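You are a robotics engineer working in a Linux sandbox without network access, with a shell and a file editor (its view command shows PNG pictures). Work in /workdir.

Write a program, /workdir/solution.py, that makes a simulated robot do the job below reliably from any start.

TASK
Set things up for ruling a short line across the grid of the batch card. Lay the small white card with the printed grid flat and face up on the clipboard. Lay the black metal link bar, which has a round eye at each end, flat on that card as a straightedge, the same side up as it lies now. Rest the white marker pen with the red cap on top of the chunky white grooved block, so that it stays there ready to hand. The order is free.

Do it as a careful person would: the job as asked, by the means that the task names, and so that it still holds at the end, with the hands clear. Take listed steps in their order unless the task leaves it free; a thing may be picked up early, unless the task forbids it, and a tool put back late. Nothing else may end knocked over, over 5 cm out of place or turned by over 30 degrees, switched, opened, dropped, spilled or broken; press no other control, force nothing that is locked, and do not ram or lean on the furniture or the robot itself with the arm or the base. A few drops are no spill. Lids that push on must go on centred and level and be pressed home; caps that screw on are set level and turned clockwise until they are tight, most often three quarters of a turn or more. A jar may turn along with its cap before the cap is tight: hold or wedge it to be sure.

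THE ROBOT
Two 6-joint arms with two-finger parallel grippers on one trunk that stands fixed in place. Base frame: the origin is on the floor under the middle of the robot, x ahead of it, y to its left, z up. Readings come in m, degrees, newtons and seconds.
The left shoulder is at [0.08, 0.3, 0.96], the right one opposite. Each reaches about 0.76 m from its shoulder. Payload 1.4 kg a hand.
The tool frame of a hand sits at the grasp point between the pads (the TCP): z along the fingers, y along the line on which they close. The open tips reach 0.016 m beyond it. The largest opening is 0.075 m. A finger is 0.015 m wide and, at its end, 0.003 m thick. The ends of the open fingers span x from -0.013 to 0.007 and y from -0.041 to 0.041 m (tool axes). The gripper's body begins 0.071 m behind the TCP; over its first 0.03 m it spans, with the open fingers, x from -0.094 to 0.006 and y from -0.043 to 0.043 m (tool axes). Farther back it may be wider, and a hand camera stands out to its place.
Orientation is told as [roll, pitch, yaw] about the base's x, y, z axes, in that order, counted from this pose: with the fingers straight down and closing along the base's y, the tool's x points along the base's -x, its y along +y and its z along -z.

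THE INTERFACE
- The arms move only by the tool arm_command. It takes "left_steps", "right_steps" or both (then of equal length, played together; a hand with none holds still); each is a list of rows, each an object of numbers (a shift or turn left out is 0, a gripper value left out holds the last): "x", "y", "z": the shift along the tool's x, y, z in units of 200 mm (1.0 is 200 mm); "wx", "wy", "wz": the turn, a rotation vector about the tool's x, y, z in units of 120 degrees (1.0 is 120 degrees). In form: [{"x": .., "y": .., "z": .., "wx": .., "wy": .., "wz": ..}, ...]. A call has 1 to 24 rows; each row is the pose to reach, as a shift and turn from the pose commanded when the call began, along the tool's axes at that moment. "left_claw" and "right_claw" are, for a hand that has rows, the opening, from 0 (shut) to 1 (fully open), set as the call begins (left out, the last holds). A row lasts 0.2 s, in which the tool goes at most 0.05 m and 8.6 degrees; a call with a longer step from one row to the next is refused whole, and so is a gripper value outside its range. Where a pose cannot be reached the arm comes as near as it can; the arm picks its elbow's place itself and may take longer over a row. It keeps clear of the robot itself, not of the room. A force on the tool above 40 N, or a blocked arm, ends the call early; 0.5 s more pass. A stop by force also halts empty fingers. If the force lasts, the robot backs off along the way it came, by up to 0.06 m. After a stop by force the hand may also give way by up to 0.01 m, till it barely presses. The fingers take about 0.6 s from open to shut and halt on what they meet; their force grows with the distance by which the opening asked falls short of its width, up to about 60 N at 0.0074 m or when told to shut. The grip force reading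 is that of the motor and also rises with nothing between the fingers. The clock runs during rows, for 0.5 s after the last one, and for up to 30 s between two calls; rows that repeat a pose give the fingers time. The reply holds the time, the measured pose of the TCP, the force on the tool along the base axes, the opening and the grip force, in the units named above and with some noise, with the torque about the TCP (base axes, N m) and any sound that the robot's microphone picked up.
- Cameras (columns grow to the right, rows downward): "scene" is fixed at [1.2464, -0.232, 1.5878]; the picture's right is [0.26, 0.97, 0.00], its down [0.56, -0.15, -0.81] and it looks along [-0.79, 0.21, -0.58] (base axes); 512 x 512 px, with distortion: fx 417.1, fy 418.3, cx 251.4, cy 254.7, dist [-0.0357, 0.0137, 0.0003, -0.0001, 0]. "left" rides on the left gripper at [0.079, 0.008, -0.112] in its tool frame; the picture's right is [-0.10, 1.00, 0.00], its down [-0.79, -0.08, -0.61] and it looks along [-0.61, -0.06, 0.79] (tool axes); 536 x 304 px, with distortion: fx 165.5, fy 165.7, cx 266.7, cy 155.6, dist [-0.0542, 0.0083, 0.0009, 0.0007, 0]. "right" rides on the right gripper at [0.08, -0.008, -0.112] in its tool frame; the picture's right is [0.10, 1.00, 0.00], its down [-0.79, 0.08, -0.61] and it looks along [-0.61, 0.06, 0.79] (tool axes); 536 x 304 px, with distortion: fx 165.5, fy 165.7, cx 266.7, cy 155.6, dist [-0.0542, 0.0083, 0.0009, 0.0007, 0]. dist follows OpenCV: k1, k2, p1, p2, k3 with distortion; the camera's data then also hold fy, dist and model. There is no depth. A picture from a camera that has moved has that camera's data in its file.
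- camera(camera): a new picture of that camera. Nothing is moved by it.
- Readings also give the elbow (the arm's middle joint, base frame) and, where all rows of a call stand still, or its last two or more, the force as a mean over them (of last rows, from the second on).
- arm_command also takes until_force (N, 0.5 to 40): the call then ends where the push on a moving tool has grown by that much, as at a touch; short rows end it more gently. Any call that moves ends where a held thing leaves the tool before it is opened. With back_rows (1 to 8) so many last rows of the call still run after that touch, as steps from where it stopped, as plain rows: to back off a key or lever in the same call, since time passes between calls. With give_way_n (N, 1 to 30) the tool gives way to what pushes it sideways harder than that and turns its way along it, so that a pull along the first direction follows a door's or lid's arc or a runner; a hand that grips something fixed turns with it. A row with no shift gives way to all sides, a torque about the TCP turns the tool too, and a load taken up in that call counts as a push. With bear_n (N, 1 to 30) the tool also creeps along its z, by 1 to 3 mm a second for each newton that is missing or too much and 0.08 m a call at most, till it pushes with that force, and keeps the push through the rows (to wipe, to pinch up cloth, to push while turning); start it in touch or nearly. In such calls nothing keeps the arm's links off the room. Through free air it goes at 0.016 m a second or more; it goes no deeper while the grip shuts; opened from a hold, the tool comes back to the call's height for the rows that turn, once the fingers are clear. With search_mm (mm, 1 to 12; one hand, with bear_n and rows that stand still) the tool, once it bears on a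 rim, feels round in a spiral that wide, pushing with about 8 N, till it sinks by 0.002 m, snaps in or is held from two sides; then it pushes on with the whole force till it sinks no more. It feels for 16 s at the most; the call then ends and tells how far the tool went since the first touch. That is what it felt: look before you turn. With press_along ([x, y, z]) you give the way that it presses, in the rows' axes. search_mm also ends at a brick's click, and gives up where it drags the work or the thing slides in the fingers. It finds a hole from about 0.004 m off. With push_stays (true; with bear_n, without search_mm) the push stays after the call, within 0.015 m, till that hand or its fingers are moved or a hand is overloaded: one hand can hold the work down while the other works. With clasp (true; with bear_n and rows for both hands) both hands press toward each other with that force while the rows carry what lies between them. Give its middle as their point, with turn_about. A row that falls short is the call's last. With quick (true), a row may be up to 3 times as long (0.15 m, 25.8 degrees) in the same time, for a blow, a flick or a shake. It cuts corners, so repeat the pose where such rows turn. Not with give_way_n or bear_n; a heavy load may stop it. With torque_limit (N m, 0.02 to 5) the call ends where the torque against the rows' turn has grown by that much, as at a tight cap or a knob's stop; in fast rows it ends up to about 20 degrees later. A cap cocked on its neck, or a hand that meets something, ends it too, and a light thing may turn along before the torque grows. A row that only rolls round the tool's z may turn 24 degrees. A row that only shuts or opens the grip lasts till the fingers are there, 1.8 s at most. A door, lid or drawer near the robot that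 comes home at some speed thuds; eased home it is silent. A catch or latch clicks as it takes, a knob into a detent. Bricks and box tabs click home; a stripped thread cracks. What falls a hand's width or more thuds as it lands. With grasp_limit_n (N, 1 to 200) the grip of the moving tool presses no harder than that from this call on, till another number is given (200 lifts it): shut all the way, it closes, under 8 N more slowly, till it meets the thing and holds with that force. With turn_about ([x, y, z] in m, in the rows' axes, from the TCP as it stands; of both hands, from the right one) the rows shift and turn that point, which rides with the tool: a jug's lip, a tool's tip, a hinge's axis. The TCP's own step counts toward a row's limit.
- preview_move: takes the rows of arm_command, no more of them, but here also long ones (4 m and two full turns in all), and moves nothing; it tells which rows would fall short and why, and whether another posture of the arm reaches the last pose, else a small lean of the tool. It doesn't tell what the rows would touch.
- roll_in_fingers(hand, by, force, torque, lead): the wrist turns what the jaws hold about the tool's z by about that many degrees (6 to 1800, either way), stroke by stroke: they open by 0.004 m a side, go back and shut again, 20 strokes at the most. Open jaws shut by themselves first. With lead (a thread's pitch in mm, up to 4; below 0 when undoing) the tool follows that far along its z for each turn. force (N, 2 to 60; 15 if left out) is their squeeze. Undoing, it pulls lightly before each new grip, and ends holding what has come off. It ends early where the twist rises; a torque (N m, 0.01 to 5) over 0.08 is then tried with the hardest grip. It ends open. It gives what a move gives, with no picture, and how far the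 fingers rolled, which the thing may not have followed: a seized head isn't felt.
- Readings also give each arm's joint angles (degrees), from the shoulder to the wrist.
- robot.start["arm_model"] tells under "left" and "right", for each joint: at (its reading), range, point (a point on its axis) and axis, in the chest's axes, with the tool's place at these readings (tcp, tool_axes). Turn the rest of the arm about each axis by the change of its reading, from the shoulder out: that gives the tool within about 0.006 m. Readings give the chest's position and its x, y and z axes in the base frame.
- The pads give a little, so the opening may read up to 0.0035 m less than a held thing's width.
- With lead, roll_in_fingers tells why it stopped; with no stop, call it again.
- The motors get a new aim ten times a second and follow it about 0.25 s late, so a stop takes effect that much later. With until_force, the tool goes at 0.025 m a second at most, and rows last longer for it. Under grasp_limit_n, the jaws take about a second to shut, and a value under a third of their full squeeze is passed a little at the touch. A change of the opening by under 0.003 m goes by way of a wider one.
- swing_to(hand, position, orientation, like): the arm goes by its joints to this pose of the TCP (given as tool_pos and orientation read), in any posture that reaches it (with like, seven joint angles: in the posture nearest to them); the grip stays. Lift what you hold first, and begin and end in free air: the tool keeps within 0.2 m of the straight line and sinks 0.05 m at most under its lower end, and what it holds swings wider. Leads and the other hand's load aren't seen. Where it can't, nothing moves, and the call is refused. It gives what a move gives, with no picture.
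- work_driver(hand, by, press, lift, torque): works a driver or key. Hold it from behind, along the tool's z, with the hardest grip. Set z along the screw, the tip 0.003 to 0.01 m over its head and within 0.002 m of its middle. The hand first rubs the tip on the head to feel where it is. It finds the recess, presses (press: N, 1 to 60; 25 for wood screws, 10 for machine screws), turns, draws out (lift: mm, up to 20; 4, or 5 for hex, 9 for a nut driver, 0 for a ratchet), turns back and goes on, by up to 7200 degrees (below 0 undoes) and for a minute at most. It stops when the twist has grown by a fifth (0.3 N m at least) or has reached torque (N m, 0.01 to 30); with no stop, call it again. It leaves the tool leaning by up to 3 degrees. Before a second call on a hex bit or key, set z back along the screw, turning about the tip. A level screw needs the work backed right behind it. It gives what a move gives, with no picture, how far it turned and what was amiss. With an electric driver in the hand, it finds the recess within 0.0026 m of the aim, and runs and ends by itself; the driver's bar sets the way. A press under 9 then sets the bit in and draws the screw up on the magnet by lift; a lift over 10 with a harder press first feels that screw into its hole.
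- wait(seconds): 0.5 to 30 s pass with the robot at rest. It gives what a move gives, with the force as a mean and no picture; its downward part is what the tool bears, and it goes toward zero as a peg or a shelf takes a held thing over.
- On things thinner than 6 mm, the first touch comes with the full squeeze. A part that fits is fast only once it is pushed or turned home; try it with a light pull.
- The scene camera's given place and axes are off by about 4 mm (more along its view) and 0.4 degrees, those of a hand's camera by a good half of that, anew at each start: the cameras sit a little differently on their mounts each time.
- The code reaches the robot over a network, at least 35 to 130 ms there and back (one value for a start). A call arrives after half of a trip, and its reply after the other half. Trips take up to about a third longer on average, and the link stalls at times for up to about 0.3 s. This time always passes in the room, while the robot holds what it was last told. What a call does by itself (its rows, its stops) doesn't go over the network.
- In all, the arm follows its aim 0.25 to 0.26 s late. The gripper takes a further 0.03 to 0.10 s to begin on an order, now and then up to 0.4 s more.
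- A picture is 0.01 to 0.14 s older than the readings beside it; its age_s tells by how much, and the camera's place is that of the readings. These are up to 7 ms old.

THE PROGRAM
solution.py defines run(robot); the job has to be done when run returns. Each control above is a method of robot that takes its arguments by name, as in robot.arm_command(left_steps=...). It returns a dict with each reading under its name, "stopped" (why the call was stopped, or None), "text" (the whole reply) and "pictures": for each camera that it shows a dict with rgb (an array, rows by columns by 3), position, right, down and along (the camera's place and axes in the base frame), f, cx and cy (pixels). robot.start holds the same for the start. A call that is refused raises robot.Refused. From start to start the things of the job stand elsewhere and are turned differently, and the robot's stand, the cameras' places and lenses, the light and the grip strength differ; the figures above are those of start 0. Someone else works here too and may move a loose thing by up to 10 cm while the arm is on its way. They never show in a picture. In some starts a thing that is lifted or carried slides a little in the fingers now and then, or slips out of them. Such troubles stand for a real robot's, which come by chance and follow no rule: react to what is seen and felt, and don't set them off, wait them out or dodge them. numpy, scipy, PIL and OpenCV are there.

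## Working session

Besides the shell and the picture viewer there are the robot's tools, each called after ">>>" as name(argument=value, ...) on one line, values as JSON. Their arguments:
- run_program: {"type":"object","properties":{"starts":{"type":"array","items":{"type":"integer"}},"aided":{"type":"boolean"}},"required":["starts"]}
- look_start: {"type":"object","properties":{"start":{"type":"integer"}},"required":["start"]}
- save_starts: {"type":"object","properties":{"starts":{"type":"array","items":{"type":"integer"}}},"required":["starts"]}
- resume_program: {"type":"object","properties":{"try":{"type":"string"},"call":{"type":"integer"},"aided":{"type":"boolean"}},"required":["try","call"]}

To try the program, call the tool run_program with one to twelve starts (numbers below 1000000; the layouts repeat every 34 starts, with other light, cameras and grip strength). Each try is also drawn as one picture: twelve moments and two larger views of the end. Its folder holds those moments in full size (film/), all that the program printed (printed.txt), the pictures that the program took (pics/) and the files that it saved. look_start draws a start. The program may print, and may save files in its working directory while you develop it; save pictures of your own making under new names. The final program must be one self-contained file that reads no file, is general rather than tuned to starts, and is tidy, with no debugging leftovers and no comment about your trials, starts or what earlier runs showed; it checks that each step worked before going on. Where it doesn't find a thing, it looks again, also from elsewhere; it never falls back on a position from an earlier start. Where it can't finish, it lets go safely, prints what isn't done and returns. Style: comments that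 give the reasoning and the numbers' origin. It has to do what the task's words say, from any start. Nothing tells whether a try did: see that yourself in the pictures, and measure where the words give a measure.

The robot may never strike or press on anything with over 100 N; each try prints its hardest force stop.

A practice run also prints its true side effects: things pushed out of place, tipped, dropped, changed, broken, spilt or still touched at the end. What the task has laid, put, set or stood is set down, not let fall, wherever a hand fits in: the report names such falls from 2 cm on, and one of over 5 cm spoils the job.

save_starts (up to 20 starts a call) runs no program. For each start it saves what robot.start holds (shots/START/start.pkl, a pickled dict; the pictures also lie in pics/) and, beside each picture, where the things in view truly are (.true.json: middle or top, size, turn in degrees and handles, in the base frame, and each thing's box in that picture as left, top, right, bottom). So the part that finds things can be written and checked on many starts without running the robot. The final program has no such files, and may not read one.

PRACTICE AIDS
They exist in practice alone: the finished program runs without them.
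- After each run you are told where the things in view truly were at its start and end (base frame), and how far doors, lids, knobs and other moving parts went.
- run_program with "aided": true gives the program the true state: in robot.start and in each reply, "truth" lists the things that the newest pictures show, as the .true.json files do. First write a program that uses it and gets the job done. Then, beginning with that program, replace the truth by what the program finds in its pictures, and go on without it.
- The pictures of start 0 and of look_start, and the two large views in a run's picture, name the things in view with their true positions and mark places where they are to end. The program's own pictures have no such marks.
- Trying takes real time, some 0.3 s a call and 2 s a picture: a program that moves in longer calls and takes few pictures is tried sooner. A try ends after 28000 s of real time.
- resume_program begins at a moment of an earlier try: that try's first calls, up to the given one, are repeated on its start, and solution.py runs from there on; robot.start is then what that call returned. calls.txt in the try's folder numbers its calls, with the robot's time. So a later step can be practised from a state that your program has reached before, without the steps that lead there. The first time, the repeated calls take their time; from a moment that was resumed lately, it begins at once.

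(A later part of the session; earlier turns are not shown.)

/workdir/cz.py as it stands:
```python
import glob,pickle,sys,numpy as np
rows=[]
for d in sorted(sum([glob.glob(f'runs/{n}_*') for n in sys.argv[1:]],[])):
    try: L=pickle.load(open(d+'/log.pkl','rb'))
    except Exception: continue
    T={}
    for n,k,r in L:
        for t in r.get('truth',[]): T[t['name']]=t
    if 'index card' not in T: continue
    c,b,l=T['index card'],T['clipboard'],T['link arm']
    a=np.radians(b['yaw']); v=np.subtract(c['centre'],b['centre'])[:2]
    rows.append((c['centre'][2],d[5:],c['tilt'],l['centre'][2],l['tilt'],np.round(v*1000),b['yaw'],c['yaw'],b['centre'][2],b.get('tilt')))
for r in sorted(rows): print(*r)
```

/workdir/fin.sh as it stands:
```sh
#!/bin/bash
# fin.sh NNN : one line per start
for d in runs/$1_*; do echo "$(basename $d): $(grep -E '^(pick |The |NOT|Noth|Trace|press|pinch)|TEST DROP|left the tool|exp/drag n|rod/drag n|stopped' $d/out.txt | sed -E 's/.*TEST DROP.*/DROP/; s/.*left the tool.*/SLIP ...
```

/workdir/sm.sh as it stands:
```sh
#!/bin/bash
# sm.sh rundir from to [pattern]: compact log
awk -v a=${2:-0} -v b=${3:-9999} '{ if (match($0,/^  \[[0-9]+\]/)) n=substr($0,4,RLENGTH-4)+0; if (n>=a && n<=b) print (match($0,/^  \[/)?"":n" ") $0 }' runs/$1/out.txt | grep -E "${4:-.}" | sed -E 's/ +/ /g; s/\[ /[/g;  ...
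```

>>> run_program(starts=[1100,1101,1102,1103,1104,1105,1106,1107,1108,1109,1110,1111], aided=true)

```text
start 1100: the program ran to its end; ended at 288 s after 150 calls; force stops 0; side effects: none; picture: runs/051_start1100/film.png
truly, at the start (base frame, m): index card middle [0.605, -0.337, 0.901], turned -37.0 degrees; clipboard middle [0.636, -0.063, 0.91], turned 2.0 degrees; link arm middle [0.657, 0.32, 0.907], turned -14.0 degrees; marker pen middle [0.568, 0.244, 0.909], turned 171.0 degrees; white nest block middle [0.645, 0.154, 0.935], turned 0.0 degrees; red tag middle [0.493, -0.145, 0.879], turned 0.0 degrees; black link arm bush middle [0.699, 0.309, 0.92], slid to 0.0 (shut 0.0, open 0.01); round sensor connector middle [0.735, -0.245, 0.907], turned 9.0 degrees; near fixture clamp middle [0.587, -0.587, 1.013], turned to 31.0 degrees (shut 0.0, open 95.0); near fixture swing stop middle [0.72, -0.463, 1.043], turned to -90.0 degrees (shut -90.0, open 0.0)
truly, at the end (base frame, m): index card middle [0.615, -0.044, 0.906], turned -31.0 degrees; clipboard middle [0.634, -0.063, 0.91], turned 2.0 degrees; link arm middle [0.618, -0.048, 0.914], turned -31.0 degrees; marker pen middle [0.639, 0.133, 0.969], turned 180.0 degrees; white nest block middle [0.645, 0.154, 0.935], turned 0.0 degrees; red tag middle [0.493, -0.145, 0.879], turned 0.0 degrees; near fixture clamp middle [0.587, -0.587, 1.013], turned to 31.0 degrees (shut 0.0, open 95.0); near fixture swing stop middle [0.72, -0.463, 1.043], turned to -90.0 degrees (shut -90.0, open 0.0); black link arm bush middle [0.655, -0.071, 0.926], slid to 0.0 (shut 0.0, open 0.01)
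truly, parts that move: black link arm bush slides from 0 (shut) to 10 (open) mm: 0 at the start, 0 to 0 on the way, 0 at the end; near fixture clamp turns from 0 (shut) to 95 (open) degrees: 31 at the start, 31 to 31 on the way, 31 at the end; near fixture swing stop turns from -90 (shut) to 0 (open) degrees: -90 at the start, -90 to -90 on the way, -90 at the end

start 1101: the program ran to its end; ended at 269 s after 150 calls; force stops 0; side effects: none; picture: runs/051_start1101/film.png
truly, at the start (base frame, m): index card middle [0.594, -0.314, 0.901], turned 91.0 degrees; clipboard middle [0.636, -0.013, 0.91], turned 2.0 degrees; link arm middle [0.578, 0.375, 0.907], turned 1.0 degrees; marker pen middle [0.685, 0.339, 0.909], turned 68.0 degrees; white nest block middle [0.645, 0.204, 0.935], turned 0.0 degrees; red tag middle [0.493, -0.095, 0.879], turned 0.0 degrees; black link arm bush middle [0.621, 0.376, 0.92], slid to 0.0 (shut 0.0, open 0.01); near fixture clamp middle [0.587, -0.537, 1.013], turned to 31.0 degrees (shut 0.0, open 95.0); round sensor connector middle [0.735, -0.195, 0.907], turned 9.0 degrees; near fixture swing stop middle [0.72, -0.413, 1.043], turned to -90.0 degrees (shut -90.0, open 0.0); thin grey lead middle [0.794, 0.115, 0.906]; sensor lead middle [0.781, -0.5, 0.931]
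truly, at the end (base frame, m): index card middle [0.608, 0.011, 0.906], turned 145.0 degrees; clipboard middle [0.635, -0.014, 0.91], turned 2.0 degrees; link arm middle [0.616, 0.006, 0.914], turned -35.0 degrees; marker pen middle [0.607, 0.182, 0.968], turned 0.0 degrees; white nest block middle [0.645, 0.204, 0.935], turned 0.0 degrees; red tag middle [0.493, -0.095, 0.879], turned 0.0 degrees; near fixture clamp middle [0.587, -0.537, 1.013], turned to 31.0 degrees (shut 0.0, open 95.0); near fixture swing stop middle [0.72, -0.413, 1.043], turned to -90.0 degrees (shut -90.0, open 0.0)
truly, parts that move: black link arm bush slides from 0 (shut) to 10 (open) mm: 0 at the start, 0 to 0 on the way, 0 at the end; near fixture clamp turns from 0 (shut) to 95 (open) degrees: 31 at the start, 31 to 31 on the way, 31 at the end; near fixture swing stop turns from -90 (shut) to 0 (open) degrees: -90 at the start, -90 to -90 on the way, -90 at the end

start 1102: the program ran to its end; ended at 352 s after 186 calls; force stops 0; side effects: none; picture: runs/051_start1102/film.png
truly, at the start (base frame, m): index card middle [0.554, -0.344, 0.901], turned 141.0 degrees; clipboard middle [0.636, -0.013, 0.91], turned 2.0 degrees; link arm middle [0.569, 0.341, 0.907], turned 95.0 degrees; marker pen middle [0.701, 0.311, 0.909], turned 172.0 degrees; white nest block middle [0.645, 0.204, 0.935], turned 0.0 degrees; black link arm bush middle [0.565, 0.384, 0.92], slid to 0.0 (shut 0.0, open 0.01); near fixture clamp middle [0.587, -0.537, 1.013], turned to 31.0 degrees (shut 0.0, open 95.0); near fixture swing stop middle [0.72, -0.413, 1.043], turned to -90.0 degrees (shut -90.0, open 0.0); purple nutrunner bit middle [0.546, -0.85, 0.889], turned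 to 0.0 degrees (shut 0.0, open 360.0); red tag middle [0.493, -0.095, 0.879], turned 0.0 degrees; sensor lead middle [0.781, -0.5, 0.931]; thin grey lead middle [0.794, 0.115, 0.906]
truly, at the end (base frame, m): index card middle [0.614, 0.012, 0.906], turned 149.0 degrees; clipboard middle [0.635, -0.013, 0.91], turned 2.0 degrees; link arm middle [0.617, 0.007, 0.914], turned 148.0 degrees; marker pen middle [0.646, 0.187, 0.969], turned -180.0 degrees; white nest block middle [0.645, 0.205, 0.935], turned 0.0 degrees; red tag middle [0.493, -0.095, 0.879], turned 0.0 degrees; near fixture clamp middle [0.587, -0.537, 1.013], turned to 31.0 degrees (shut 0.0, open 95.0); black link arm bush middle [0.581, 0.03, 0.927], slid to 0.0 (shut 0.0, open 0.01); near fixture swing stop middle [0.72, -0.413, 1.043], turned to -90.0 degrees (shut -90.0, open 0.0)
truly, parts that move: black link arm bush slides from 0 (shut) to 10 (open) mm: 0 at the start, 0 to 0 on the way, 0 at the end; near fixture clamp turns from 0 (shut) to 95 (open) degrees: 31 at the start, 31 to 31 on the way, 31 at the end; near fixture swing stop turns from -90 (shut) to 0 (open) degrees: -90 at the start, -90 to -90 on the way, -90 at the end; purple nutrunner bit turns from 0 (shut) to 360 (open) degrees: 0 at the start, 0 to 0 on the way, 0 at the end

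start 1103: the program ran to its end; ended at 259 s after 143 calls; force stops 0; side effects: none; picture: runs/051_start1103/film.png
truly, at the start (base frame, m): index card middle [0.519, -0.43, 0.901], turned -30.0 degrees; clipboard middle [0.586, -0.063, 0.91], turned 2.0 degrees; link arm middle [0.527, 0.312, 0.907], turned 171.0 degrees; marker pen middle [0.519, 0.252, 0.909], turned -171.0 degrees; white nest block middle [0.595, 0.154, 0.935], turned 0.0 degrees; black link arm bush middle [0.485, 0.319, 0.92], slid to 0.0 (shut 0.0, open 0.01); near fixture clamp middle [0.537, -0.587, 1.013], turned to 31.0 degrees (shut 0.0, open 95.0); near fixture swing stop middle [0.67, -0.463, 1.043], turned to -90.0 degrees (shut -90.0, open 0.0); red tag middle [0.443, -0.145, 0.879], turned 0.0 degrees; sensor lead middle [0.731, -0.55, 0.931]; thin grey lead middle [0.744, 0.065, 0.906]; purple nutrunner bit middle [0.496, -0.9, 0.889], turned to 0.0 degrees (shut 0.0, open 360.0); round sensor connector middle [0.685, -0.245, 0.907], turned 9.0 degrees
truly, at the end (base frame, m): index card middle [0.562, -0.04, 0.906], turned -29.0 degrees; clipboard middle [0.586, -0.063, 0.91], turned 2.0 degrees; link arm middle [0.563, -0.042, 0.914], turned 151.0 degrees; marker pen middle [0.594, 0.135, 0.969], turned -180.0 degrees; white nest block middle [0.595, 0.154, 0.935], turned 0.0 degrees; red tag middle [0.443, -0.145, 0.879], turned 0.0 degrees; near fixture clamp middle [0.537, -0.587, 1.013], turned to 31.0 degrees (shut 0.0, open 95.0); black link arm bush middle [0.526, -0.021, 0.927], slid to 0.0 (shut 0.0, open 0.01); near fixture swing stop middle [0.67, -0.463, 1.043], turned to -90.0 degrees (shut -90.0, open 0.0); round sensor connector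 middle [0.685, -0.245, 0.907], turned 10.0 degrees
truly, parts that move: black link arm bush slides from 0 (shut) to 10 (open) mm: 0 at the start, 0 to 0 on the way, 0 at the end; near fixture clamp turns from 0 (shut) to 95 (open) degrees: 31 at the start, 31 to 31 on the way, 31 at the end; near fixture swing stop turns from -90 (shut) to 0 (open) degrees: -90 at the start, -90 to -90 on the way, -90 at the end; purple nutrunner bit turns from 0 (shut) to 360 (open) degrees: 0 at the start, 0 to 0 on the way, 0 at the end

start 1104: the program ran to its end; ended at 242 s after 132 calls; force stops 0; side effects: none; picture: runs/051_start1104/film.png
truly, at the start (base frame, m): index card middle [0.518, -0.308, 0.901], turned 78.0 degrees; clipboard middle [0.586, -0.013, 0.91], turned 2.0 degrees; link arm middle [0.541, 0.374, 0.907], turned 168.0 degrees; marker pen middle [0.57, 0.3, 0.909], turned 0.0 degrees; white nest block middle [0.586, 0.219, 0.935], turned -178.0 degrees; black link arm bush middle [0.499, 0.384, 0.92], slid to 0.0 (shut 0.0, open 0.01); near fixture clamp middle [0.537, -0.537, 1.013], turned to 31.0 degrees (shut 0.0, open 95.0); red tag middle [0.443, -0.095, 0.879], turned 0.0 degrees; near fixture swing stop middle [0.67, -0.413, 1.043], turned to -90.0 degrees (shut -90.0, open 0.0); sensor lead middle [0.731, -0.5, 0.931]
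truly, at the end (base frame, m): index card middle [0.553, 0.001, 0.906], turned 153.0 degrees; clipboard middle [0.582, -0.022, 0.91], turned 2.0 degrees; link arm middle [0.55, 0.001, 0.914], turned 153.0 degrees; marker pen middle [0.583, 0.231, 0.969], turned 2.0 degrees; white nest block middle [0.586, 0.218, 0.935], turned -178.0 degrees; red tag middle [0.443, -0.095, 0.879], turned 0.0 degrees; near fixture clamp middle [0.537, -0.537, 1.013], turned to 31.0 degrees (shut 0.0, open 95.0); near fixture swing stop middle [0.67, -0.413, 1.043], turned to -90.0 degrees (shut -90.0, open 0.0); black link arm bush middle [0.511, 0.021, 0.927], slid to 0.0 (shut 0.0, open 0.01); round sensor connector middle [0.681, -0.187, 0.911], turned 8.0 degrees
truly, parts that move: black link arm bush slides from 0 (shut) to 10 (open) mm: 0 at the start, 0 to 0 on the way, 0 at the end; near fixture clamp turns from 0 (shut) to 95 (open) degrees: 31 at the start, 31 to 31 on the way, 31 at the end; near fixture swing stop turns from -90 (shut) to 0 (open) degrees: -90 at the start, -90 to -90 on the way, -90 at the end

start 1105: the program ran to its end; ended at 335 s after 167 calls; force stops 0; side effects: none; picture: runs/051_start1105/film.png
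truly, at the start (base frame, m): index card middle [0.569, -0.389, 0.901], turned 96.0 degrees; clipboard middle [0.636, -0.013, 0.91], turned 2.0 degrees; link arm middle [0.744, 0.388, 0.907], turned 176.0 degrees; marker pen middle [0.697, 0.307, 0.909], turned 166.0 degrees; white nest block middle [0.645, 0.204, 0.935], turned 0.0 degrees; near fixture clamp middle [0.587, -0.537, 1.013], turned to 31.0 degrees (shut 0.0, open 95.0); black link arm bush middle [0.701, 0.39, 0.92], slid to 0.0 (shut 0.0, open 0.01); purple nutrunner bit middle [0.546, -0.85, 0.889], turned to 0.0 degrees (shut 0.0, open 360.0); near fixture swing stop middle [0.72, -0.413, 1.043], turned to -90.0 degrees (shut -90.0, open 0.0); red tag middle [0.493, -0.095, 0.879], turned 0.0 degrees; sensor lead middle [0.781, -0.5, 0.931]; thin grey lead middle [0.794, 0.115, 0.906]
truly, at the end (base frame, m): index card middle [0.604, 0.017, 0.906], turned 145.0 degrees; clipboard middle [0.635, -0.014, 0.91], turned 2.0 degrees; link arm middle [0.607, 0.016, 0.914], turned 145.0 degrees; marker pen middle [0.646, 0.187, 0.969], turned -180.0 degrees; white nest block middle [0.645, 0.205, 0.935], turned 0.0 degrees; red tag middle [0.493, -0.095, 0.879], turned 0.0 degrees; near fixture clamp middle [0.587, -0.537, 1.013], turned to 31.0 degrees (shut 0.0, open 95.0); black link arm bush middle [0.572, 0.041, 0.927], slid to 0.0 (shut 0.0, open 0.01); near fixture swing stop middle [0.72, -0.413, 1.043], turned to -90.0 degrees (shut -90.0, open 0.0)
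truly, parts that move: near fixture clamp turns from 0 (shut) to 95 (open) degrees: 31 at the start, 31 to 31 on the way, 31 at the end; black link arm bush slides from 0 (shut) to 10 (open) mm: 0 at the start, 0 to 0 on the way, 0 at the end; purple nutrunner bit turns from 0 (shut) to 360 (open) degrees: 0 at the start, 0 to 0 on the way, 0 at the end; near fixture swing stop turns from -90 (shut) to 0 (open) degrees: -90 at the start, -90 to -90 on the way, -90 at the end

start 1106: the program ran to its end; ended at 254 s after 142 calls; force stops 0; side effects: none; picture: runs/051_start1106/film.png
truly, at the start (base frame, m): index card middle [0.555, -0.358, 0.901], turned 174.0 degrees; clipboard middle [0.636, -0.012, 0.91], turned 2.0 degrees; link arm middle [0.69, 0.377, 0.907], turned -168.0 degrees; marker pen middle [0.596, 0.358, 0.909], turned -90.0 degrees; white nest block middle [0.584, 0.218, 0.935], turned 2.0 degrees; near fixture clamp middle [0.587, -0.537, 1.013], turned to 31.0 degrees (shut 0.0, open 95.0); black link arm bush middle [0.648, 0.368, 0.92], slid to 0.0 (shut 0.0, open 0.01); near fixture swing stop middle [0.72, -0.413, 1.043], turned to -90.0 degrees (shut -90.0, open 0.0); red tag middle [0.493, -0.095, 0.879], turned 0.0 degrees; purple nutrunner bit middle [0.546, -0.85, 0.889], turned to 0.0 degrees (shut 0.0, open 360.0); sensor lead middle [0.781, -0.5, 0.931]
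truly, at the end (base frame, m): index card middle [0.613, 0.013, 0.906], turned 161.0 degrees; clipboard middle [0.634, -0.013, 0.91], turned 2.0 degrees; link arm middle [0.617, 0.012, 0.914], turned 159.0 degrees; marker pen middle [0.556, 0.198, 0.969], turned -178.0 degrees; white nest block middle [0.584, 0.218, 0.935], turned 2.0 degrees; red tag middle [0.493, -0.095, 0.879], turned 0.0 degrees; near fixture clamp middle [0.587, -0.537, 1.013], turned to 31.0 degrees (shut 0.0, open 95.0); black link arm bush middle [0.577, 0.027, 0.927], slid to 0.0 (shut 0.0, open 0.01); near fixture swing stop middle [0.72, -0.413, 1.043], turned to -90.0 degrees (shut -90.0, open 0.0)
truly, parts that move: near fixture clamp turns from 0 (shut) to 95 (open) degrees: 31 at the start, 31 to 31 on the way, 31 at the end; black link arm bush slides from 0 (shut) to 10 (open) mm: 0 at the start, 0 to 0 on the way, 0 at the end; near fixture swing stop turns from -90 (shut) to 0 (open) degrees: -90 at the start, -90 to -90 on the way, -90 at the end; purple nutrunner bit turns from 0 (shut) to 360 (open) degrees: 0 at the start, 0 to 0 on the way, 0 at the end

start 1107: the program ran to its end; ended at 264 s after 144 calls; force stops 0; side effects: none; picture: runs/051_start1107/film.png
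truly, at the start (base frame, m): index card middle [0.576, -0.417, 0.901], turned -67.0 degrees; clipboard middle [0.636, -0.063, 0.91], turned 2.0 degrees; link arm middle [0.583, 0.279, 0.907], turned -31.0 degrees; marker pen middle [0.701, 0.29, 0.909], turned -79.0 degrees; white nest block middle [0.645, 0.154, 0.935], turned 0.0 degrees; black link arm bush middle [0.62, 0.256, 0.92], slid to 0.0 (shut 0.0, open 0.01); near fixture clamp middle [0.587, -0.587, 1.013], turned to 31.0 degrees (shut 0.0, open 95.0); red tag middle [0.493, -0.145, 0.879], turned 0.0 degrees; near fixture swing stop middle [0.72, -0.463, 1.043], turned to -90.0 degrees (shut -90.0, open 0.0); sensor lead middle [0.781, -0.55, 0.931]
truly, at the end (base frame, m): index card middle [0.607, -0.032, 0.906], turned -41.0 degrees; clipboard middle [0.635, -0.063, 0.91], turned 2.0 degrees; link arm middle [0.608, -0.035, 0.914], turned -41.0 degrees; marker pen middle [0.619, 0.131, 0.969], turned 0.0 degrees; white nest block middle [0.645, 0.154, 0.935], turned 0.0 degrees; red tag middle [0.493, -0.145, 0.879], turned 0.0 degrees; near fixture clamp middle [0.587, -0.587, 1.013], turned to 31.0 degrees (shut 0.0, open 95.0); black link arm bush middle [0.64, -0.064, 0.927], slid to 0.0 (shut 0.0, open 0.01); near fixture swing stop middle [0.72, -0.463, 1.043], turned to -90.0 degrees (shut -90.0, open 0.0)
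truly, parts that move: black link arm bush slides from 0 (shut) to 10 (open) mm: 0 at the start, 0 to 0 on the way, 0 at the end; near fixture clamp turns from 0 (shut) to 95 (open) degrees: 31 at the start, 31 to 31 on the way, 31 at the end; near fixture swing stop turns from -90 (shut) to 0 (open) degrees: -90 at the start, -90 to -90 on the way, -90 at the end

start 1108: the program ran to its end; ended at 398 s after 220 calls; force stops 0; side effects: none; picture: runs/051_start1108/film.png
truly, at the start (base frame, m): index card middle [0.679, -0.301, 0.901], turned -87.0 degrees; clipboard middle [0.686, -0.013, 0.91], turned 2.0 degrees; link arm middle [0.602, 0.39, 0.907], turned -10.0 degrees; marker pen middle [0.741, 0.297, 0.909], turned -9.0 degrees; white nest block middle [0.695, 0.204, 0.935], turned 0.0 degrees; red tag middle [0.543, -0.095, 0.879], turned 0.0 degrees; black link arm bush middle [0.644, 0.382, 0.92], slid to 0.0 (shut 0.0, open 0.01); near fixture clamp middle [0.637, -0.537, 1.013], turned to 31.0 degrees (shut 0.0, open 95.0); round sensor connector middle [0.785, -0.195, 0.907], turned 9.0 degrees; near fixture swing stop middle [0.77, -0.413, 1.043], turned to -90.0 degrees (shut -90.0, open 0.0)
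truly, at the end (base frame, m): index card middle [0.659, 0.005, 0.906], turned -35.0 degrees; clipboard middle [0.685, -0.014, 0.91], turned 2.0 degrees; link arm middle [0.654, 0.01, 0.914], turned -36.0 degrees; marker pen middle [0.691, 0.182, 0.969], turned 0.0 degrees; white nest block middle [0.695, 0.205, 0.935], turned 0.0 degrees; red tag middle [0.543, -0.095, 0.879], turned 0.0 degrees; near fixture clamp middle [0.637, -0.537, 1.013], turned to 31.0 degrees (shut 0.0, open 95.0)
truly, parts that move: black link arm bush slides from 0 (shut) to 10 (open) mm: 0 at the start, 0 to 0 on the way, 0 at the end; near fixture clamp turns from 0 (shut) to 95 (open) degrees: 31 at the start, 31 to 31 on the way, 31 at the end; near fixture swing stop turns from -90 (shut) to 0 (open) degrees: -90 at the start, -90 to -90 on the way, -90 at the end

start 1109: the program ran to its end; ended at 271 s after 151 calls; force stops 0; side effects: none; picture: runs/051_start1109/film.png
truly, at the start (base frame, m): index card middle [0.54, -0.253, 0.901], turned 55.0 degrees; clipboard middle [0.586, 0.037, 0.91], turned 2.0 degrees; link arm middle [0.686, 0.399, 0.907], turned 167.0 degrees; marker pen middle [0.529, 0.348, 0.909], turned 25.0 degrees; white nest block middle [0.595, 0.254, 0.935], turned 0.0 degrees; red tag middle [0.443, -0.045, 0.879], turned 0.0 degrees; near fixture clamp middle [0.537, -0.487, 1.013], turned to 31.0 degrees (shut 0.0, open 95.0); near fixture swing stop middle [0.67, -0.363, 1.043], turned to -90.0 degrees (shut -90.0, open 0.0); round sensor connector middle [0.685, -0.145, 0.907], turned 9.0 degrees; black link arm bush middle [0.644, 0.409, 0.92], slid to 0.0 (shut 0.0, open 0.01); sensor lead middle [0.731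, -0.45, 0.931]
truly, at the end (base frame, m): index card middle [0.561, 0.056, 0.906], turned 150.0 degrees; clipboard middle [0.584, 0.034, 0.91], turned 2.0 degrees; link arm middle [0.563, 0.057, 0.914], turned 150.0 degrees; marker pen middle [0.594, 0.235, 0.97], turned 0.0 degrees; white nest block middle [0.595, 0.255, 0.935], turned 0.0 degrees; near fixture clamp middle [0.537, -0.487, 1.013], turned to 31.0 degrees (shut 0.0, open 95.0); red tag middle [0.443, -0.045, 0.879], turned 0.0 degrees; black link arm bush middle [0.525, 0.079, 0.927], slid to 0.0 (shut 0.0, open 0.01); near fixture swing stop middle [0.67, -0.363, 1.043], turned to -90.0 degrees (shut -90.0, open 0.0); round sensor connector middle [0.683, -0.148, 0.907], turned 10.0 degrees
truly, parts that move: near fixture clamp turns from 0 (shut) to 95 (open) degrees: 31 at the start, 31 to 31 on the way, 31 at the end; near fixture swing stop turns from -90 (shut) to 0 (open) degrees: -90 at the start, -90 to -90 on the way, -90 at the end; black link arm bush slides from 0 (shut) to 10 (open) mm: 0 at the start, 0 to 0 on the way, 0 at the end

start 1110: the program ran to its end; ended at 407 s after 201 calls; force stops 0; side effects: none; picture: runs/051_start1110/film.png
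truly, at the start (base frame, m): index card middle [0.621, -0.316, 0.901], turned 45.0 degrees; clipboard middle [0.686, -0.013, 0.91], turned 2.0 degrees; link arm middle [0.62, 0.37, 0.907], turned -22.0 degrees; marker pen middle [0.725, 0.33, 0.909], turned -86.0 degrees; white nest block middle [0.695, 0.204, 0.935], turned 0.0 degrees; red tag middle [0.543, -0.095, 0.879], turned 0.0 degrees; black link arm bush middle [0.66, 0.354, 0.92], slid to 0.0 (shut 0.0, open 0.01); near fixture clamp middle [0.637, -0.537, 1.013], turned to 31.0 degrees (shut 0.0, open 95.0); round sensor connector middle [0.785, -0.195, 0.907], turned 9.0 degrees; near fixture swing stop middle [0.77, -0.413, 1.043], turned to -90.0 degrees (shut -90.0, open 0.0)
truly, at the end (base frame, m): index card middle [0.648, 0.002, 0.906], turned 134.0 degrees; clipboard middle [0.684, -0.014, 0.91], turned 2.0 degrees; link arm middle [0.656, 0.001, 0.914], turned -41.0 degrees; marker pen middle [0.66, 0.184, 0.967], turned 0.0 degrees; white nest block middle [0.695, 0.204, 0.935], turned 0.0 degrees; red tag middle [0.543, -0.095, 0.879], turned 0.0 degrees; near fixture clamp middle [0.637, -0.537, 1.013], turned to 31.0 degrees (shut 0.0, open 95.0)
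truly, parts that move: black link arm bush slides from 0 (shut) to 10 (open) mm: 0 at the start, 0 to 0 on the way, 0 at the end; near fixture clamp turns from 0 (shut) to 95 (open) degrees: 31 at the start, 31 to 31 on the way, 31 at the end; near fixture swing stop turns from -90 (shut) to 0 (open) degrees: -90 at the start, -90 to -90 on the way, -90 at the end

start 1111: the program ran to its end; ended at 286 s after 162 calls; force stops 0; side effects: none; picture: runs/051_start1111/film.png
truly, at the start (base frame, m): index card middle [0.573, -0.289, 0.901], turned 168.0 degrees; clipboard middle [0.636, -0.013, 0.91], turned 2.0 degrees; link arm middle [0.651, 0.357, 0.907], turned 18.0 degrees; marker pen middle [0.598, 0.28, 0.909], turned -179.0 degrees; white nest block middle [0.645, 0.204, 0.935], turned 0.0 degrees; red tag middle [0.493, -0.095, 0.879], turned 0.0 degrees; black link arm bush middle [0.692, 0.37, 0.92], slid to 0.0 (shut 0.0, open 0.01); near fixture clamp middle [0.587, -0.537, 1.013], turned to 31.0 degrees (shut 0.0, open 95.0); round sensor connector middle [0.735, -0.195, 0.907], turned 9.0 degrees; near fixture swing stop middle [0.72, -0.413, 1.043], turned to -90.0 degrees (shut -90.0, open 0.0); sensor lead middle [0.781, -0.5, 0.931]; thin grey lead middle [0.794, 0.115, 0.906]
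truly, at the end (base frame, m): index card middle [0.607, 0.008, 0.906], turned 155.0 degrees; clipboard middle [0.633, -0.013, 0.91], turned 3.0 degrees; link arm middle [0.612, 0.003, 0.914], turned -25.0 degrees; marker pen middle [0.636, 0.183, 0.969], turned -180.0 degrees; white nest block middle [0.645, 0.204, 0.935], turned 0.0 degrees; red tag middle [0.493, -0.095, 0.879], turned 0.0 degrees; near fixture clamp middle [0.587, -0.537, 1.013], turned to 31.0 degrees (shut 0.0, open 95.0); near fixture swing stop middle [0.72, -0.413, 1.043], turned to -90.0 degrees (shut -90.0, open 0.0)
truly, parts that move: black link arm bush slides from 0 (shut) to 10 (open) mm: 0 at the start, 0 to 0 on the way, 0 at the end; near fixture clamp turns from 0 (shut) to 95 (open) degrees: 31 at the start, 31 to 31 on the way, 31 at the end; near fixture swing stop turns from -90 (shut) to 0 (open) degrees: -90 at the start, -90 to -90 on the way, -90 at the end
```

```bash
cd /workdir && ./fin.sh 051 && python cz.py 051 | head -14
```

```text
051_start1100: p P l3f m0f m0f c+ l+ m+ 
051_start1101: p P l0f m11f c+ l+ m+ 
051_start1102: p P m0f l7f l7h l0f c+ m+ l+ 
051_start1103: p P l0f m0f c+ l+ m+ 
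051_start1104: p P l0f m0f c+ l+ m+ 
051_start1105: p P m0f l13f drag123 l0f c+ m+ l+ 
051_start1106: p P l0f m5f c+ l+ m+ 
051_start1107: p P l0f m8f c+ l+ m+ 
051_start1108: p p p p p p p P l3f m2f c+ l+ m+ 
051_start1109: p P l0f m0f m0f c+ l+ m+ 
051_start1110: p P l3f m10h m11h m11h drag136 m10h drag152 m7f c+ l+ m+ 
051_start1111: p P l1f m1f c+ l+ m+ 
0.906 051_start1100 0 0.914 0 [-19.  19.] 2.0 -31.0 0.91 0
0.906 051_start1101 0 0.914 0 [-27.  25.] 2.0 145.0 0.91 0
0.906 051_start1102 0 0.914 0 [-21.  25.] 2.0 149.0 0.91 0
0.906 051_start1103 0 0.914 0 [-24.  23.] 2.0 -29.0 0.91 0
0.906 051_start1104 0 0.914 0 [-29.  23.] 2.0 153.0 0.91 0
0.906 051_start1105 0 0.914 0 [-31.  31.] 2.0 145.0 0.91 0
0.906 051_start1106 0 0.914 0 [-21.  26.] 2.0 161.0 0.91 0
0.906 051_start1107 0 0.914 0 [-28.  31.] 2.0 -41.0 0.91 0
0.906 051_start1108 0 0.914 0 [-26.  19.] 2.0 -35.0 0.91 0
0.906 051_start1109 0 0.914 0 [-23.  22.] 2.0 150.0 0.91 0
0.906 051_start1110 0 0.914 0 [-36.  16.] 2.0 134.0 0.91 0
0.906 051_start1111 0 0.914 0 [-26.  21.] 3.0 155.0 0.91 0
```

View /workdir/runs/051_start1110/film.png

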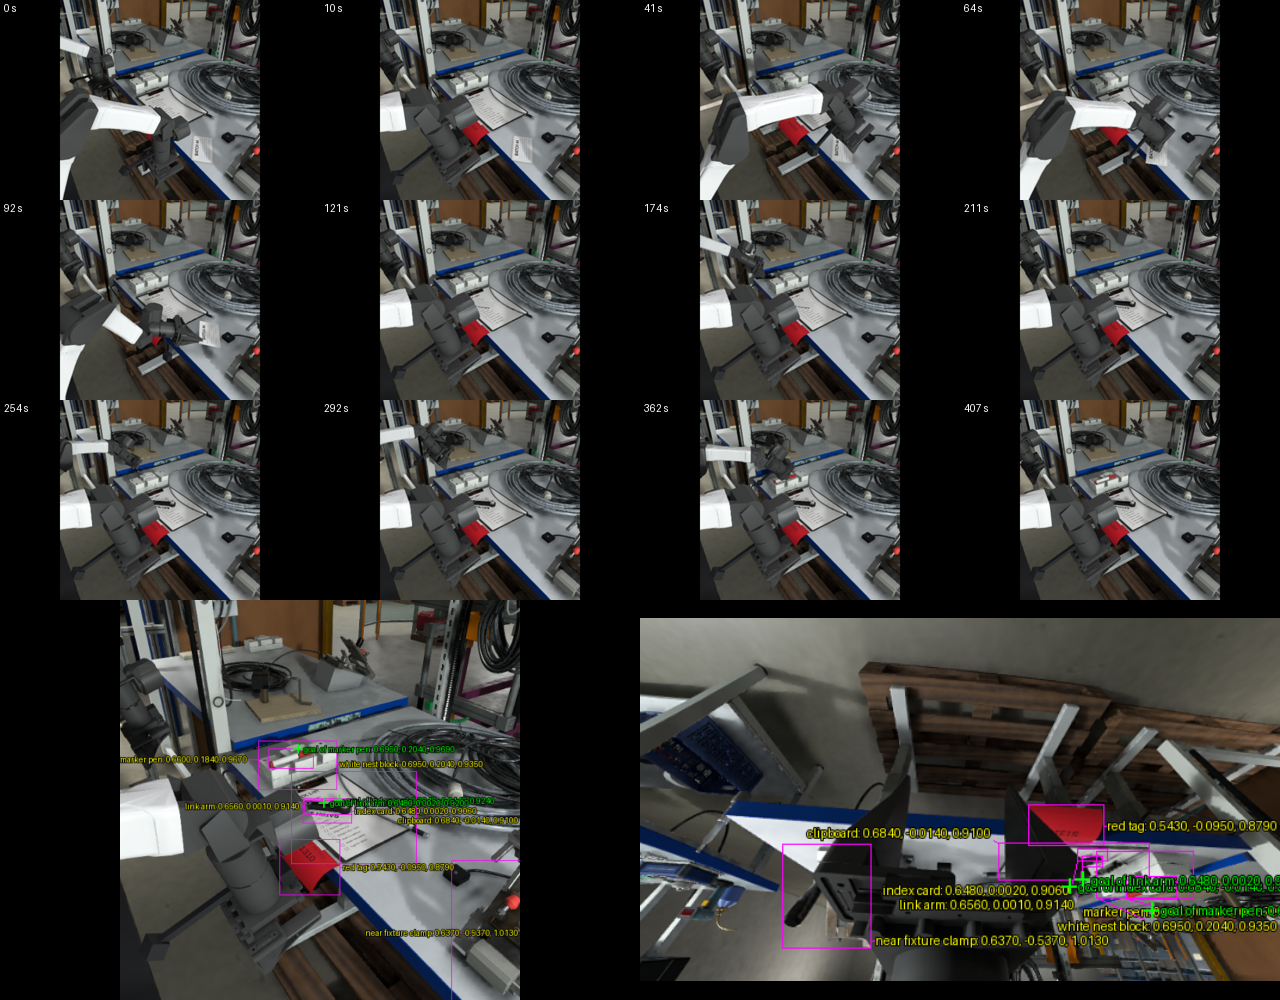

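```bash
cd /workdir && ./sm.sh 051_start1108 8 110 'spot card|press|TRUE card|slide_card n|travel|look' | cut -c1-150 | head -120
```

```text
 [8] look right fit 0.57
 [9] 20s look_at/travel/move n15 [608 -206 1005] lead [0 -1 -5] 0 F [1 1 0] w 75 0 
 [11] look right fit 0.66
 [13] 29s look_at/travel/move n25 [627 -208 1001] lead [0 1 -1] 0 F [-1 0 1] w 75 0 
 [15] look right fit 0.68
 [16] 35s look_at/travel/move n15 [629 -294 991] lead [0 -1 9] 1 F [4 0 0] w 75 0 
 [18] look right fit 0.54
18 spot card ok 0.85 [687 -300 900] -87 err [8 0] 0
18 press 0 40 -85 0.128
 [19] 42s slide_card/travel/move n16 [702 -298 951] lead [0 2 -7] 0 F [-14 -2 -3] w 1 0 
 [21] look right fit 0.53
21 spot card ok 0.86 [683 -296 900] -87 err [4 4] 0
 [25] 50s attempt/slide_card n10 [661 -292 918] lead [-11 3 -13] 3 F [11 1 2] w 1 0 
 [27] look right fit 0.40
27 TRUE card=[0.65, -0.3, 0.901] y-88 t0
27 spot card NO 0.57 [654 -295 900] -88 err [4 4] -0
 [30] 59s look_at/travel/move n16 [622 -294 1001] lead [0 -2 -1] 0 F [-6 0 -2] w 74 0 
 [32] look right fit 0.59
32 spot card ok 0.87 [656 -298 900] -88 err [7 1] 0
32 press 0 35 -85 0.142
 [33] 68s slide_card/travel/move n18 [669 -314 948] lead [3 -0 -3] 0 F [-9 0 -2] w 1 0 
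 [35] look right fit 0.46
35 spot card ok 0.62 [653 -297 900] -88 err [4 2] 0
 [41] 82s look_at/travel/move n17 [594 -296 991] lead [-1 -1 8] 1 F [12 0 3] w 74 0 
 [43] look right fit 0.64
43 TRUE card=[0.655, -0.301, 0.901] y-88 t0
43 spot card ok 0.80 [662 -299 900] -88 err [7 1] 0
43 press 0 35 -85 0.14
 [44] 90s slide_card/travel/move n18 [674 -315 950] lead [4 -0 -5] 0 F [-4 -1 0] w 1 0 
 [46] look right fit 0.48
46 spot card ok 0.63 [659 -297 900] -88 err [4 3] 0
 [52] 103s look_at/travel/move n17 [600 -295 993] lead [-1 -1 6] 0 F [7 0 2] w 74 0 
 [54] look right fit 0.64
54 TRUE card=[0.66, -0.302, 0.901] y-88 t0
54 spot card ok 0.83 [667 -300 900] -88 err [7 1] 0
54 press 0 35 -85 0.138
 [55] 111s slide_card/travel/move n18 [679 -316 950] lead [2 -0 -5] 0 F [0 0 1] w 1 0 
 [57] look right fit 0.48
57 spot card ok 0.64 [664 -299 900] -88 err [4 2] 0
 [61] 120s attempt/slide_card n10 [649 -316 918] lead [-13 0 -13] 3 F [7 0 1] w 0 0 
 [63] look right fit 0.43
63 TRUE card=[0.633, -0.304, 0.901] y-90 t0
63 spot card NO 0.46 [637 -299 900] -90 err [4 4] -0
 [66] 130s look_at/travel/move n18 [605 -298 992] lead [-0 -1 7] 0 F [4 0 0] w 75 0 
 [68] look right fit 0.62
68 spot card ok 0.87 [639 -303 900] -90 err [6 0] 0
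68 press 0 30 -85 0.149
 [69] 138s slide_card/travel/move n17 [652 -310 948] lead [5 -0 -3] 0 F [-14 0 -3] w 1 0 
 [71] look right fit 0.48
71 spot card ok 0.65 [636 -300 900] -90 err [3 3] 0
 [77] 151s look_at/travel/move n17 [597 -319 994] lead [-0 -0 5] 0 F [11 0 3] w 74 0 
 [79] look right fit 0.65
79 TRUE card=[0.637, -0.305, 0.901] y-90 t0
79 spot card ok 0.84 [644 -303 900] -90 err [7 1] 0
79 press 0 30 -85 0.147
 [80] 159s slide_card/travel/move n17 [658 -310 950] lead [1 -0 -4] 0 F [-3 -1 -2] w 1 0 
 [82] look right fit 0.47
82 spot card ok 0.65 [641 -301 900] -90 err [4 3] 0
 [86] 168s attempt/slide_card n10 [624 -309 918] lead [-12 3 -13] 3 F [10 0 2] w 1 0 
 [88] look right fit 0.50
88 TRUE card=[0.612, -0.305, 0.901] y-91 t0
88 spot card NO 0.43 [616 -311 900] -90 err [4 -6] 1
 [91] 177s look_at/travel/move n16 [599 -319 1000] lead [1 -1 -0] 0 F [-12 0 -5] w 75 0 
 [93] look right fit 0.64
93 spot card ok 0.90 [619 -304 900] -91 err [6 1] 0
93 press 0 35 0 0.165
 [94] 182s slide_card/travel/move n5 [635 -256 951] lead [2 2 -4] 0 F [-4 -1 0] w 2 0 
 [96] look right fit 0.58
96 spot card ok 0.92 [618 -303 900] -91 err [5 1] 0
 [100] 191s attempt/slide_card n10 [607 -250 920] lead [-15 0 -13] 4 F [6 -1 3] w 2 0 
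 [102] look right fit 0.56
102 TRUE card=[0.585, -0.301, 0.901] y-91 t0
102 spot card ok 0.86 [593 -301 900] -90 err [8 0] 1
 [103] 195s attempt/slide_card n5 [586 -252 920] lead [-14 1 -13] 4 F [8 0 3] w 2 0 
 [105] look right fit 0.53
105 TRUE card=[0.568, -0.302, 0.901] y-91 t0
105 spot card ok 0.87 [574 -301 900] -90 err [6 0] 1
 [108] 202s look_at/travel/move n5 [532 -299 1000] lead [1 -1 -0] 0 F [-8 0 -5] w 74 0 
 [110] look right fit 0.58
110 spot card ok 0.91 [575 -301 900] -91 err [7 1] 0
```

```bash
cd /workdir && ./sm.sh 051_start1110 108 175 'spot marker|pick|TRUE marker|drag|travel|look' | cut -c1-150 | head -80
```

```text
 [109] look left fit 0.62
109 spot marker ok 0.72 [718 330 900] -84 err [-6 0] 2
 [110] 224s look_at/travel/move n5 [654 368 1002] lead [3 2 -2] 0 F [-11 -2 -4] w 75 0 
 [112] look left fit 0.57
112 spot marker ok 0.70 [717 331 900] -83 err [-7 1] 3
112 pick marker 10 handy_places [-3 -10 20] 40 33.0
112 drag -0.045 180 0.09 1 [0 45 85] [659 351 900] -33.0
112 drag -0.045 195 0.09 1 [0 45 85] [664 332 900] -27.0
 [113] 234s drag/travel/move n17 [706 377 965] lead [3 -2 -6] 0 F [-1 0 0] w 15 0 
 [115] look left fit 0.67
115 spot marker NO 0.43 [721 359 900] 94 err [-3 29] 180
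 [116] look scene fit 0.55
116 spot marker NO 0.27 [701 320 900] -96 err [-23 -9] -10
 [117] 243s look_at/travel/move n19 [657 369 988] lead [-0 2 10] 1 F [12 1 2] w 74 0 
 [119] look left fit 0.60
119 spot marker ok 0.72 [717 331 900] -84 err [-7 1] 2
119 pick marker 11 handy_places [-3 -10 20] 40 33.0
119 drag -0.045 180 0.09 1 [0 45 85] [660 351 900] -34.0
119 drag -0.045 195 0.09 1 [0 45 85] [665 331 900] -28.0
 [120] 254s drag/travel/move n17 [708 374 965] lead [-0 0 -6] 0 F [9 1 3] w 11 0 
 [122] look left fit 0.67
122 spot marker NO 0.42 [721 359 900] 94 err [-3 29] 180
 [123] look scene fit 0.56
123 spot marker NO 0.27 [701 320 900] -96 err [-23 -9] -10
 [124] 262s look_at/travel/move n18 [657 370 989] lead [-0 1 9] 0 F [5 0 1] w 74 0 
 [126] look left fit 0.60
126 spot marker ok 0.71 [718 331 900] -85 err [-6 1] 1
126 pick marker 11 handy_places [-3 -10 20] 40 33.0
126 drag -0.045 180 0.09 1 [0 45 85] [661 351 900] -34.0
126 drag -0.045 195 0.09 1 [0 45 85] [666 331 900] -29.0
 [127] 272s drag/travel/move n17 [705 375 963] lead [2 -0 -4] 0 F [-15 -1 -3] w 18 0 
 [129] look left fit 0.67
129 spot marker NO 0.42 [721 359 900] 93 err [-3 29] 179
 [130] look scene fit 0.57
130 spot marker NO 0.28 [701 320 900] -97 err [-23 -9] -11
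 [131] 277s drag/settle/nudge n5 [711 376 945] lead [1 -1 -5] 0 F [-4 0 0] w 2 0 
 [132] 278s drag/touch_down n3 [713 376 934] lead [-0 -2 -9] 0 F [8 0 2] w 2 0 
 [133] 279s drag/touch_down n1 [715 375 931] lead [-2 -2 -11] 1 F [1 0 2] w 2 0 
 [134] 280s drag/touch_down n1 [720 375 929] lead [-9 -2 -14] 3 F [8 1 2] w 1 0 
 [135] 281s drag/touch_down n1 [721 375 929] lead [-11 -2 -19] 4 F [12 1 2] w 1 0 
 [136] 285s attempt/drag n16 [631 352 914] lead [-8 -3 -4] 1 F [10 0 0] w 1 0 
 [137] 286s drag/ease_off n1 [631 353 914] lead [-0 -0 0] 0 F [-3 0 0] w 1 0 
 [138] 287s drag/move n5 [629 353 941] lead [1 -0 11] 1 F [0 0 -2] w 1 0 
 [139] 292s look_at/travel/move n16 [591 346 1000] lead [-0 1 -1] 0 F [4 0 0] w 74 0 
 [141] look left fit 0.63
141 TRUE marker=[0.717, 0.329, 0.908] y-86 t54
141 spot marker ok 0.70 [709 330 900] -83 err [-8 1] 3 tilt 54 z 0.908
141 pick marker 10 handy_places [-4 -9 20] 40 39.0
141 drag -0.045 180 0.09 1 [0 45 -85] [650 350 900] -33.0
 [142] 303s drag/travel/move n16 [701 374 960] lead [-0 2 -0] 0 F [-13 -3 -3] w 2 0 
 [144] look left fit 0.65
144 spot marker ok 0.78 [719 332 900] -85 err [2 3] 1 tilt 54 z 0.908
 [145] 307s drag/settle/nudge n5 [706 378 947] lead [2 2 -4] 0 F [-2 -1 0] w 2 0 
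 [146] 308s drag/settle/nudge n1 [710 379 946] lead [1 1 -3] 0 F [-10 -3 -2] w 2 0 
 [147] 309s drag/touch_down n5 [715 380 936] lead [-0 1 -11] 0 F [0 0 2] w 2 0 
 [148] 310s drag/touch_down n1 [715 379 928] lead [-0 1 -8] 0 F [8 1 2] w 2 0 
 [149] 311s drag/touch_down n1 [718 380 926] lead [-5 0 -11] 1 F [5 1 2] w 1 0 
 [150] 312s drag/touch_down n1 [722 380 925] lead [-10 0 -15] 3 F [11 1 2] w 1 0 
 [151] 313s drag/touch_down n1 [723 380 924] lead [-13 0 -19] 4 F [8 1 2] w 1 0 
 [152] 317s attempt/drag n16 [638 378 929] lead [-18 0 -24] 5 F [10 2 1] w 1 0 
 [153] 319s drag/ease_off n7 [639 377 930] lead [-0 0 -1] 0 F [-2 0 0] w 2 0 
 [154] 320s drag/move n5 [637 377 957] lead [1 0 12] 1 F [1 0 -2] w 2 0 
 [155] 325s look_at/travel/move n16 [578 370 1000] lead [0 -0 -1] 0 F [-7 0 -2] w 74 0 
 [157] look left fit 0.60
157 TRUE marker=[0.711, 0.366, 0.908] y-47 t145
157 spot marker ok 0.80 [706 367 900] -48 err [-4 1] -1 tilt 145 z 0.908
157 pick marker 7 final_places [2 -4 19] 25 51.0
 [158] 332s pick_up/travel/move n16 [696 362 969] lead [2 -1 -3] 0 F [-15 -3 -3] w 53 0 
 [160] look left fit 0.53
160 spot marker ok 0.79 [708 367 900] -47 err [-3 1] -0 tilt 145 z 0.908
 [161] 336s pick_up/settle/nudge n5 [706 362 953] lead [0 -0 -6] 0 F [-7 -1 0] w 53 0 
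 [162] 337s pick_up/touch_down n5 [706 362 928] lead [-0 -1 -2] 0 F [4 1 1] w 53 0 
 [163] 338s pick_up/touch_down n1 [706 362 927] lead [-1 -1 -6] 0 F [6 1 2] w 53 0 
 [164] 339s pick_up/touch_down n1 [706 362 927] lead [-2 -1 -11] 1 F [6 2 4] w 53 0 
 [165] 340s pick_up/touch_down n1 [706 361 927] lead [-3 -1 -15] 1 F [6 1 5] w 53 0 
 [166] 343s attempt/pick_up/grip n4 [705 362 920] lead [-1 -1 -9] 1 F [-3 -1 1] w 23 0 
 [167] 344s pick_up/touch_down n3 [704 361 921] lead [-0 -1 -1] 0 F [-6 -1 -2] w 23 0 
 [168] 345s pick_up/touch_down n1 [704 361 920] lead [0 -1 -6] 0 F [-1 1 0] w 23 0 
 [169] 346s pick_up/touch_down n1 [705 362 921] lead [-0 -1 -11] 1 F [4 1 2] w 23 0 
 [170] 346s pick_up/touch_down n1 [706 361 920] lead [-1 -1 -15] 1 F [-6 0 3] w 23 0 
```

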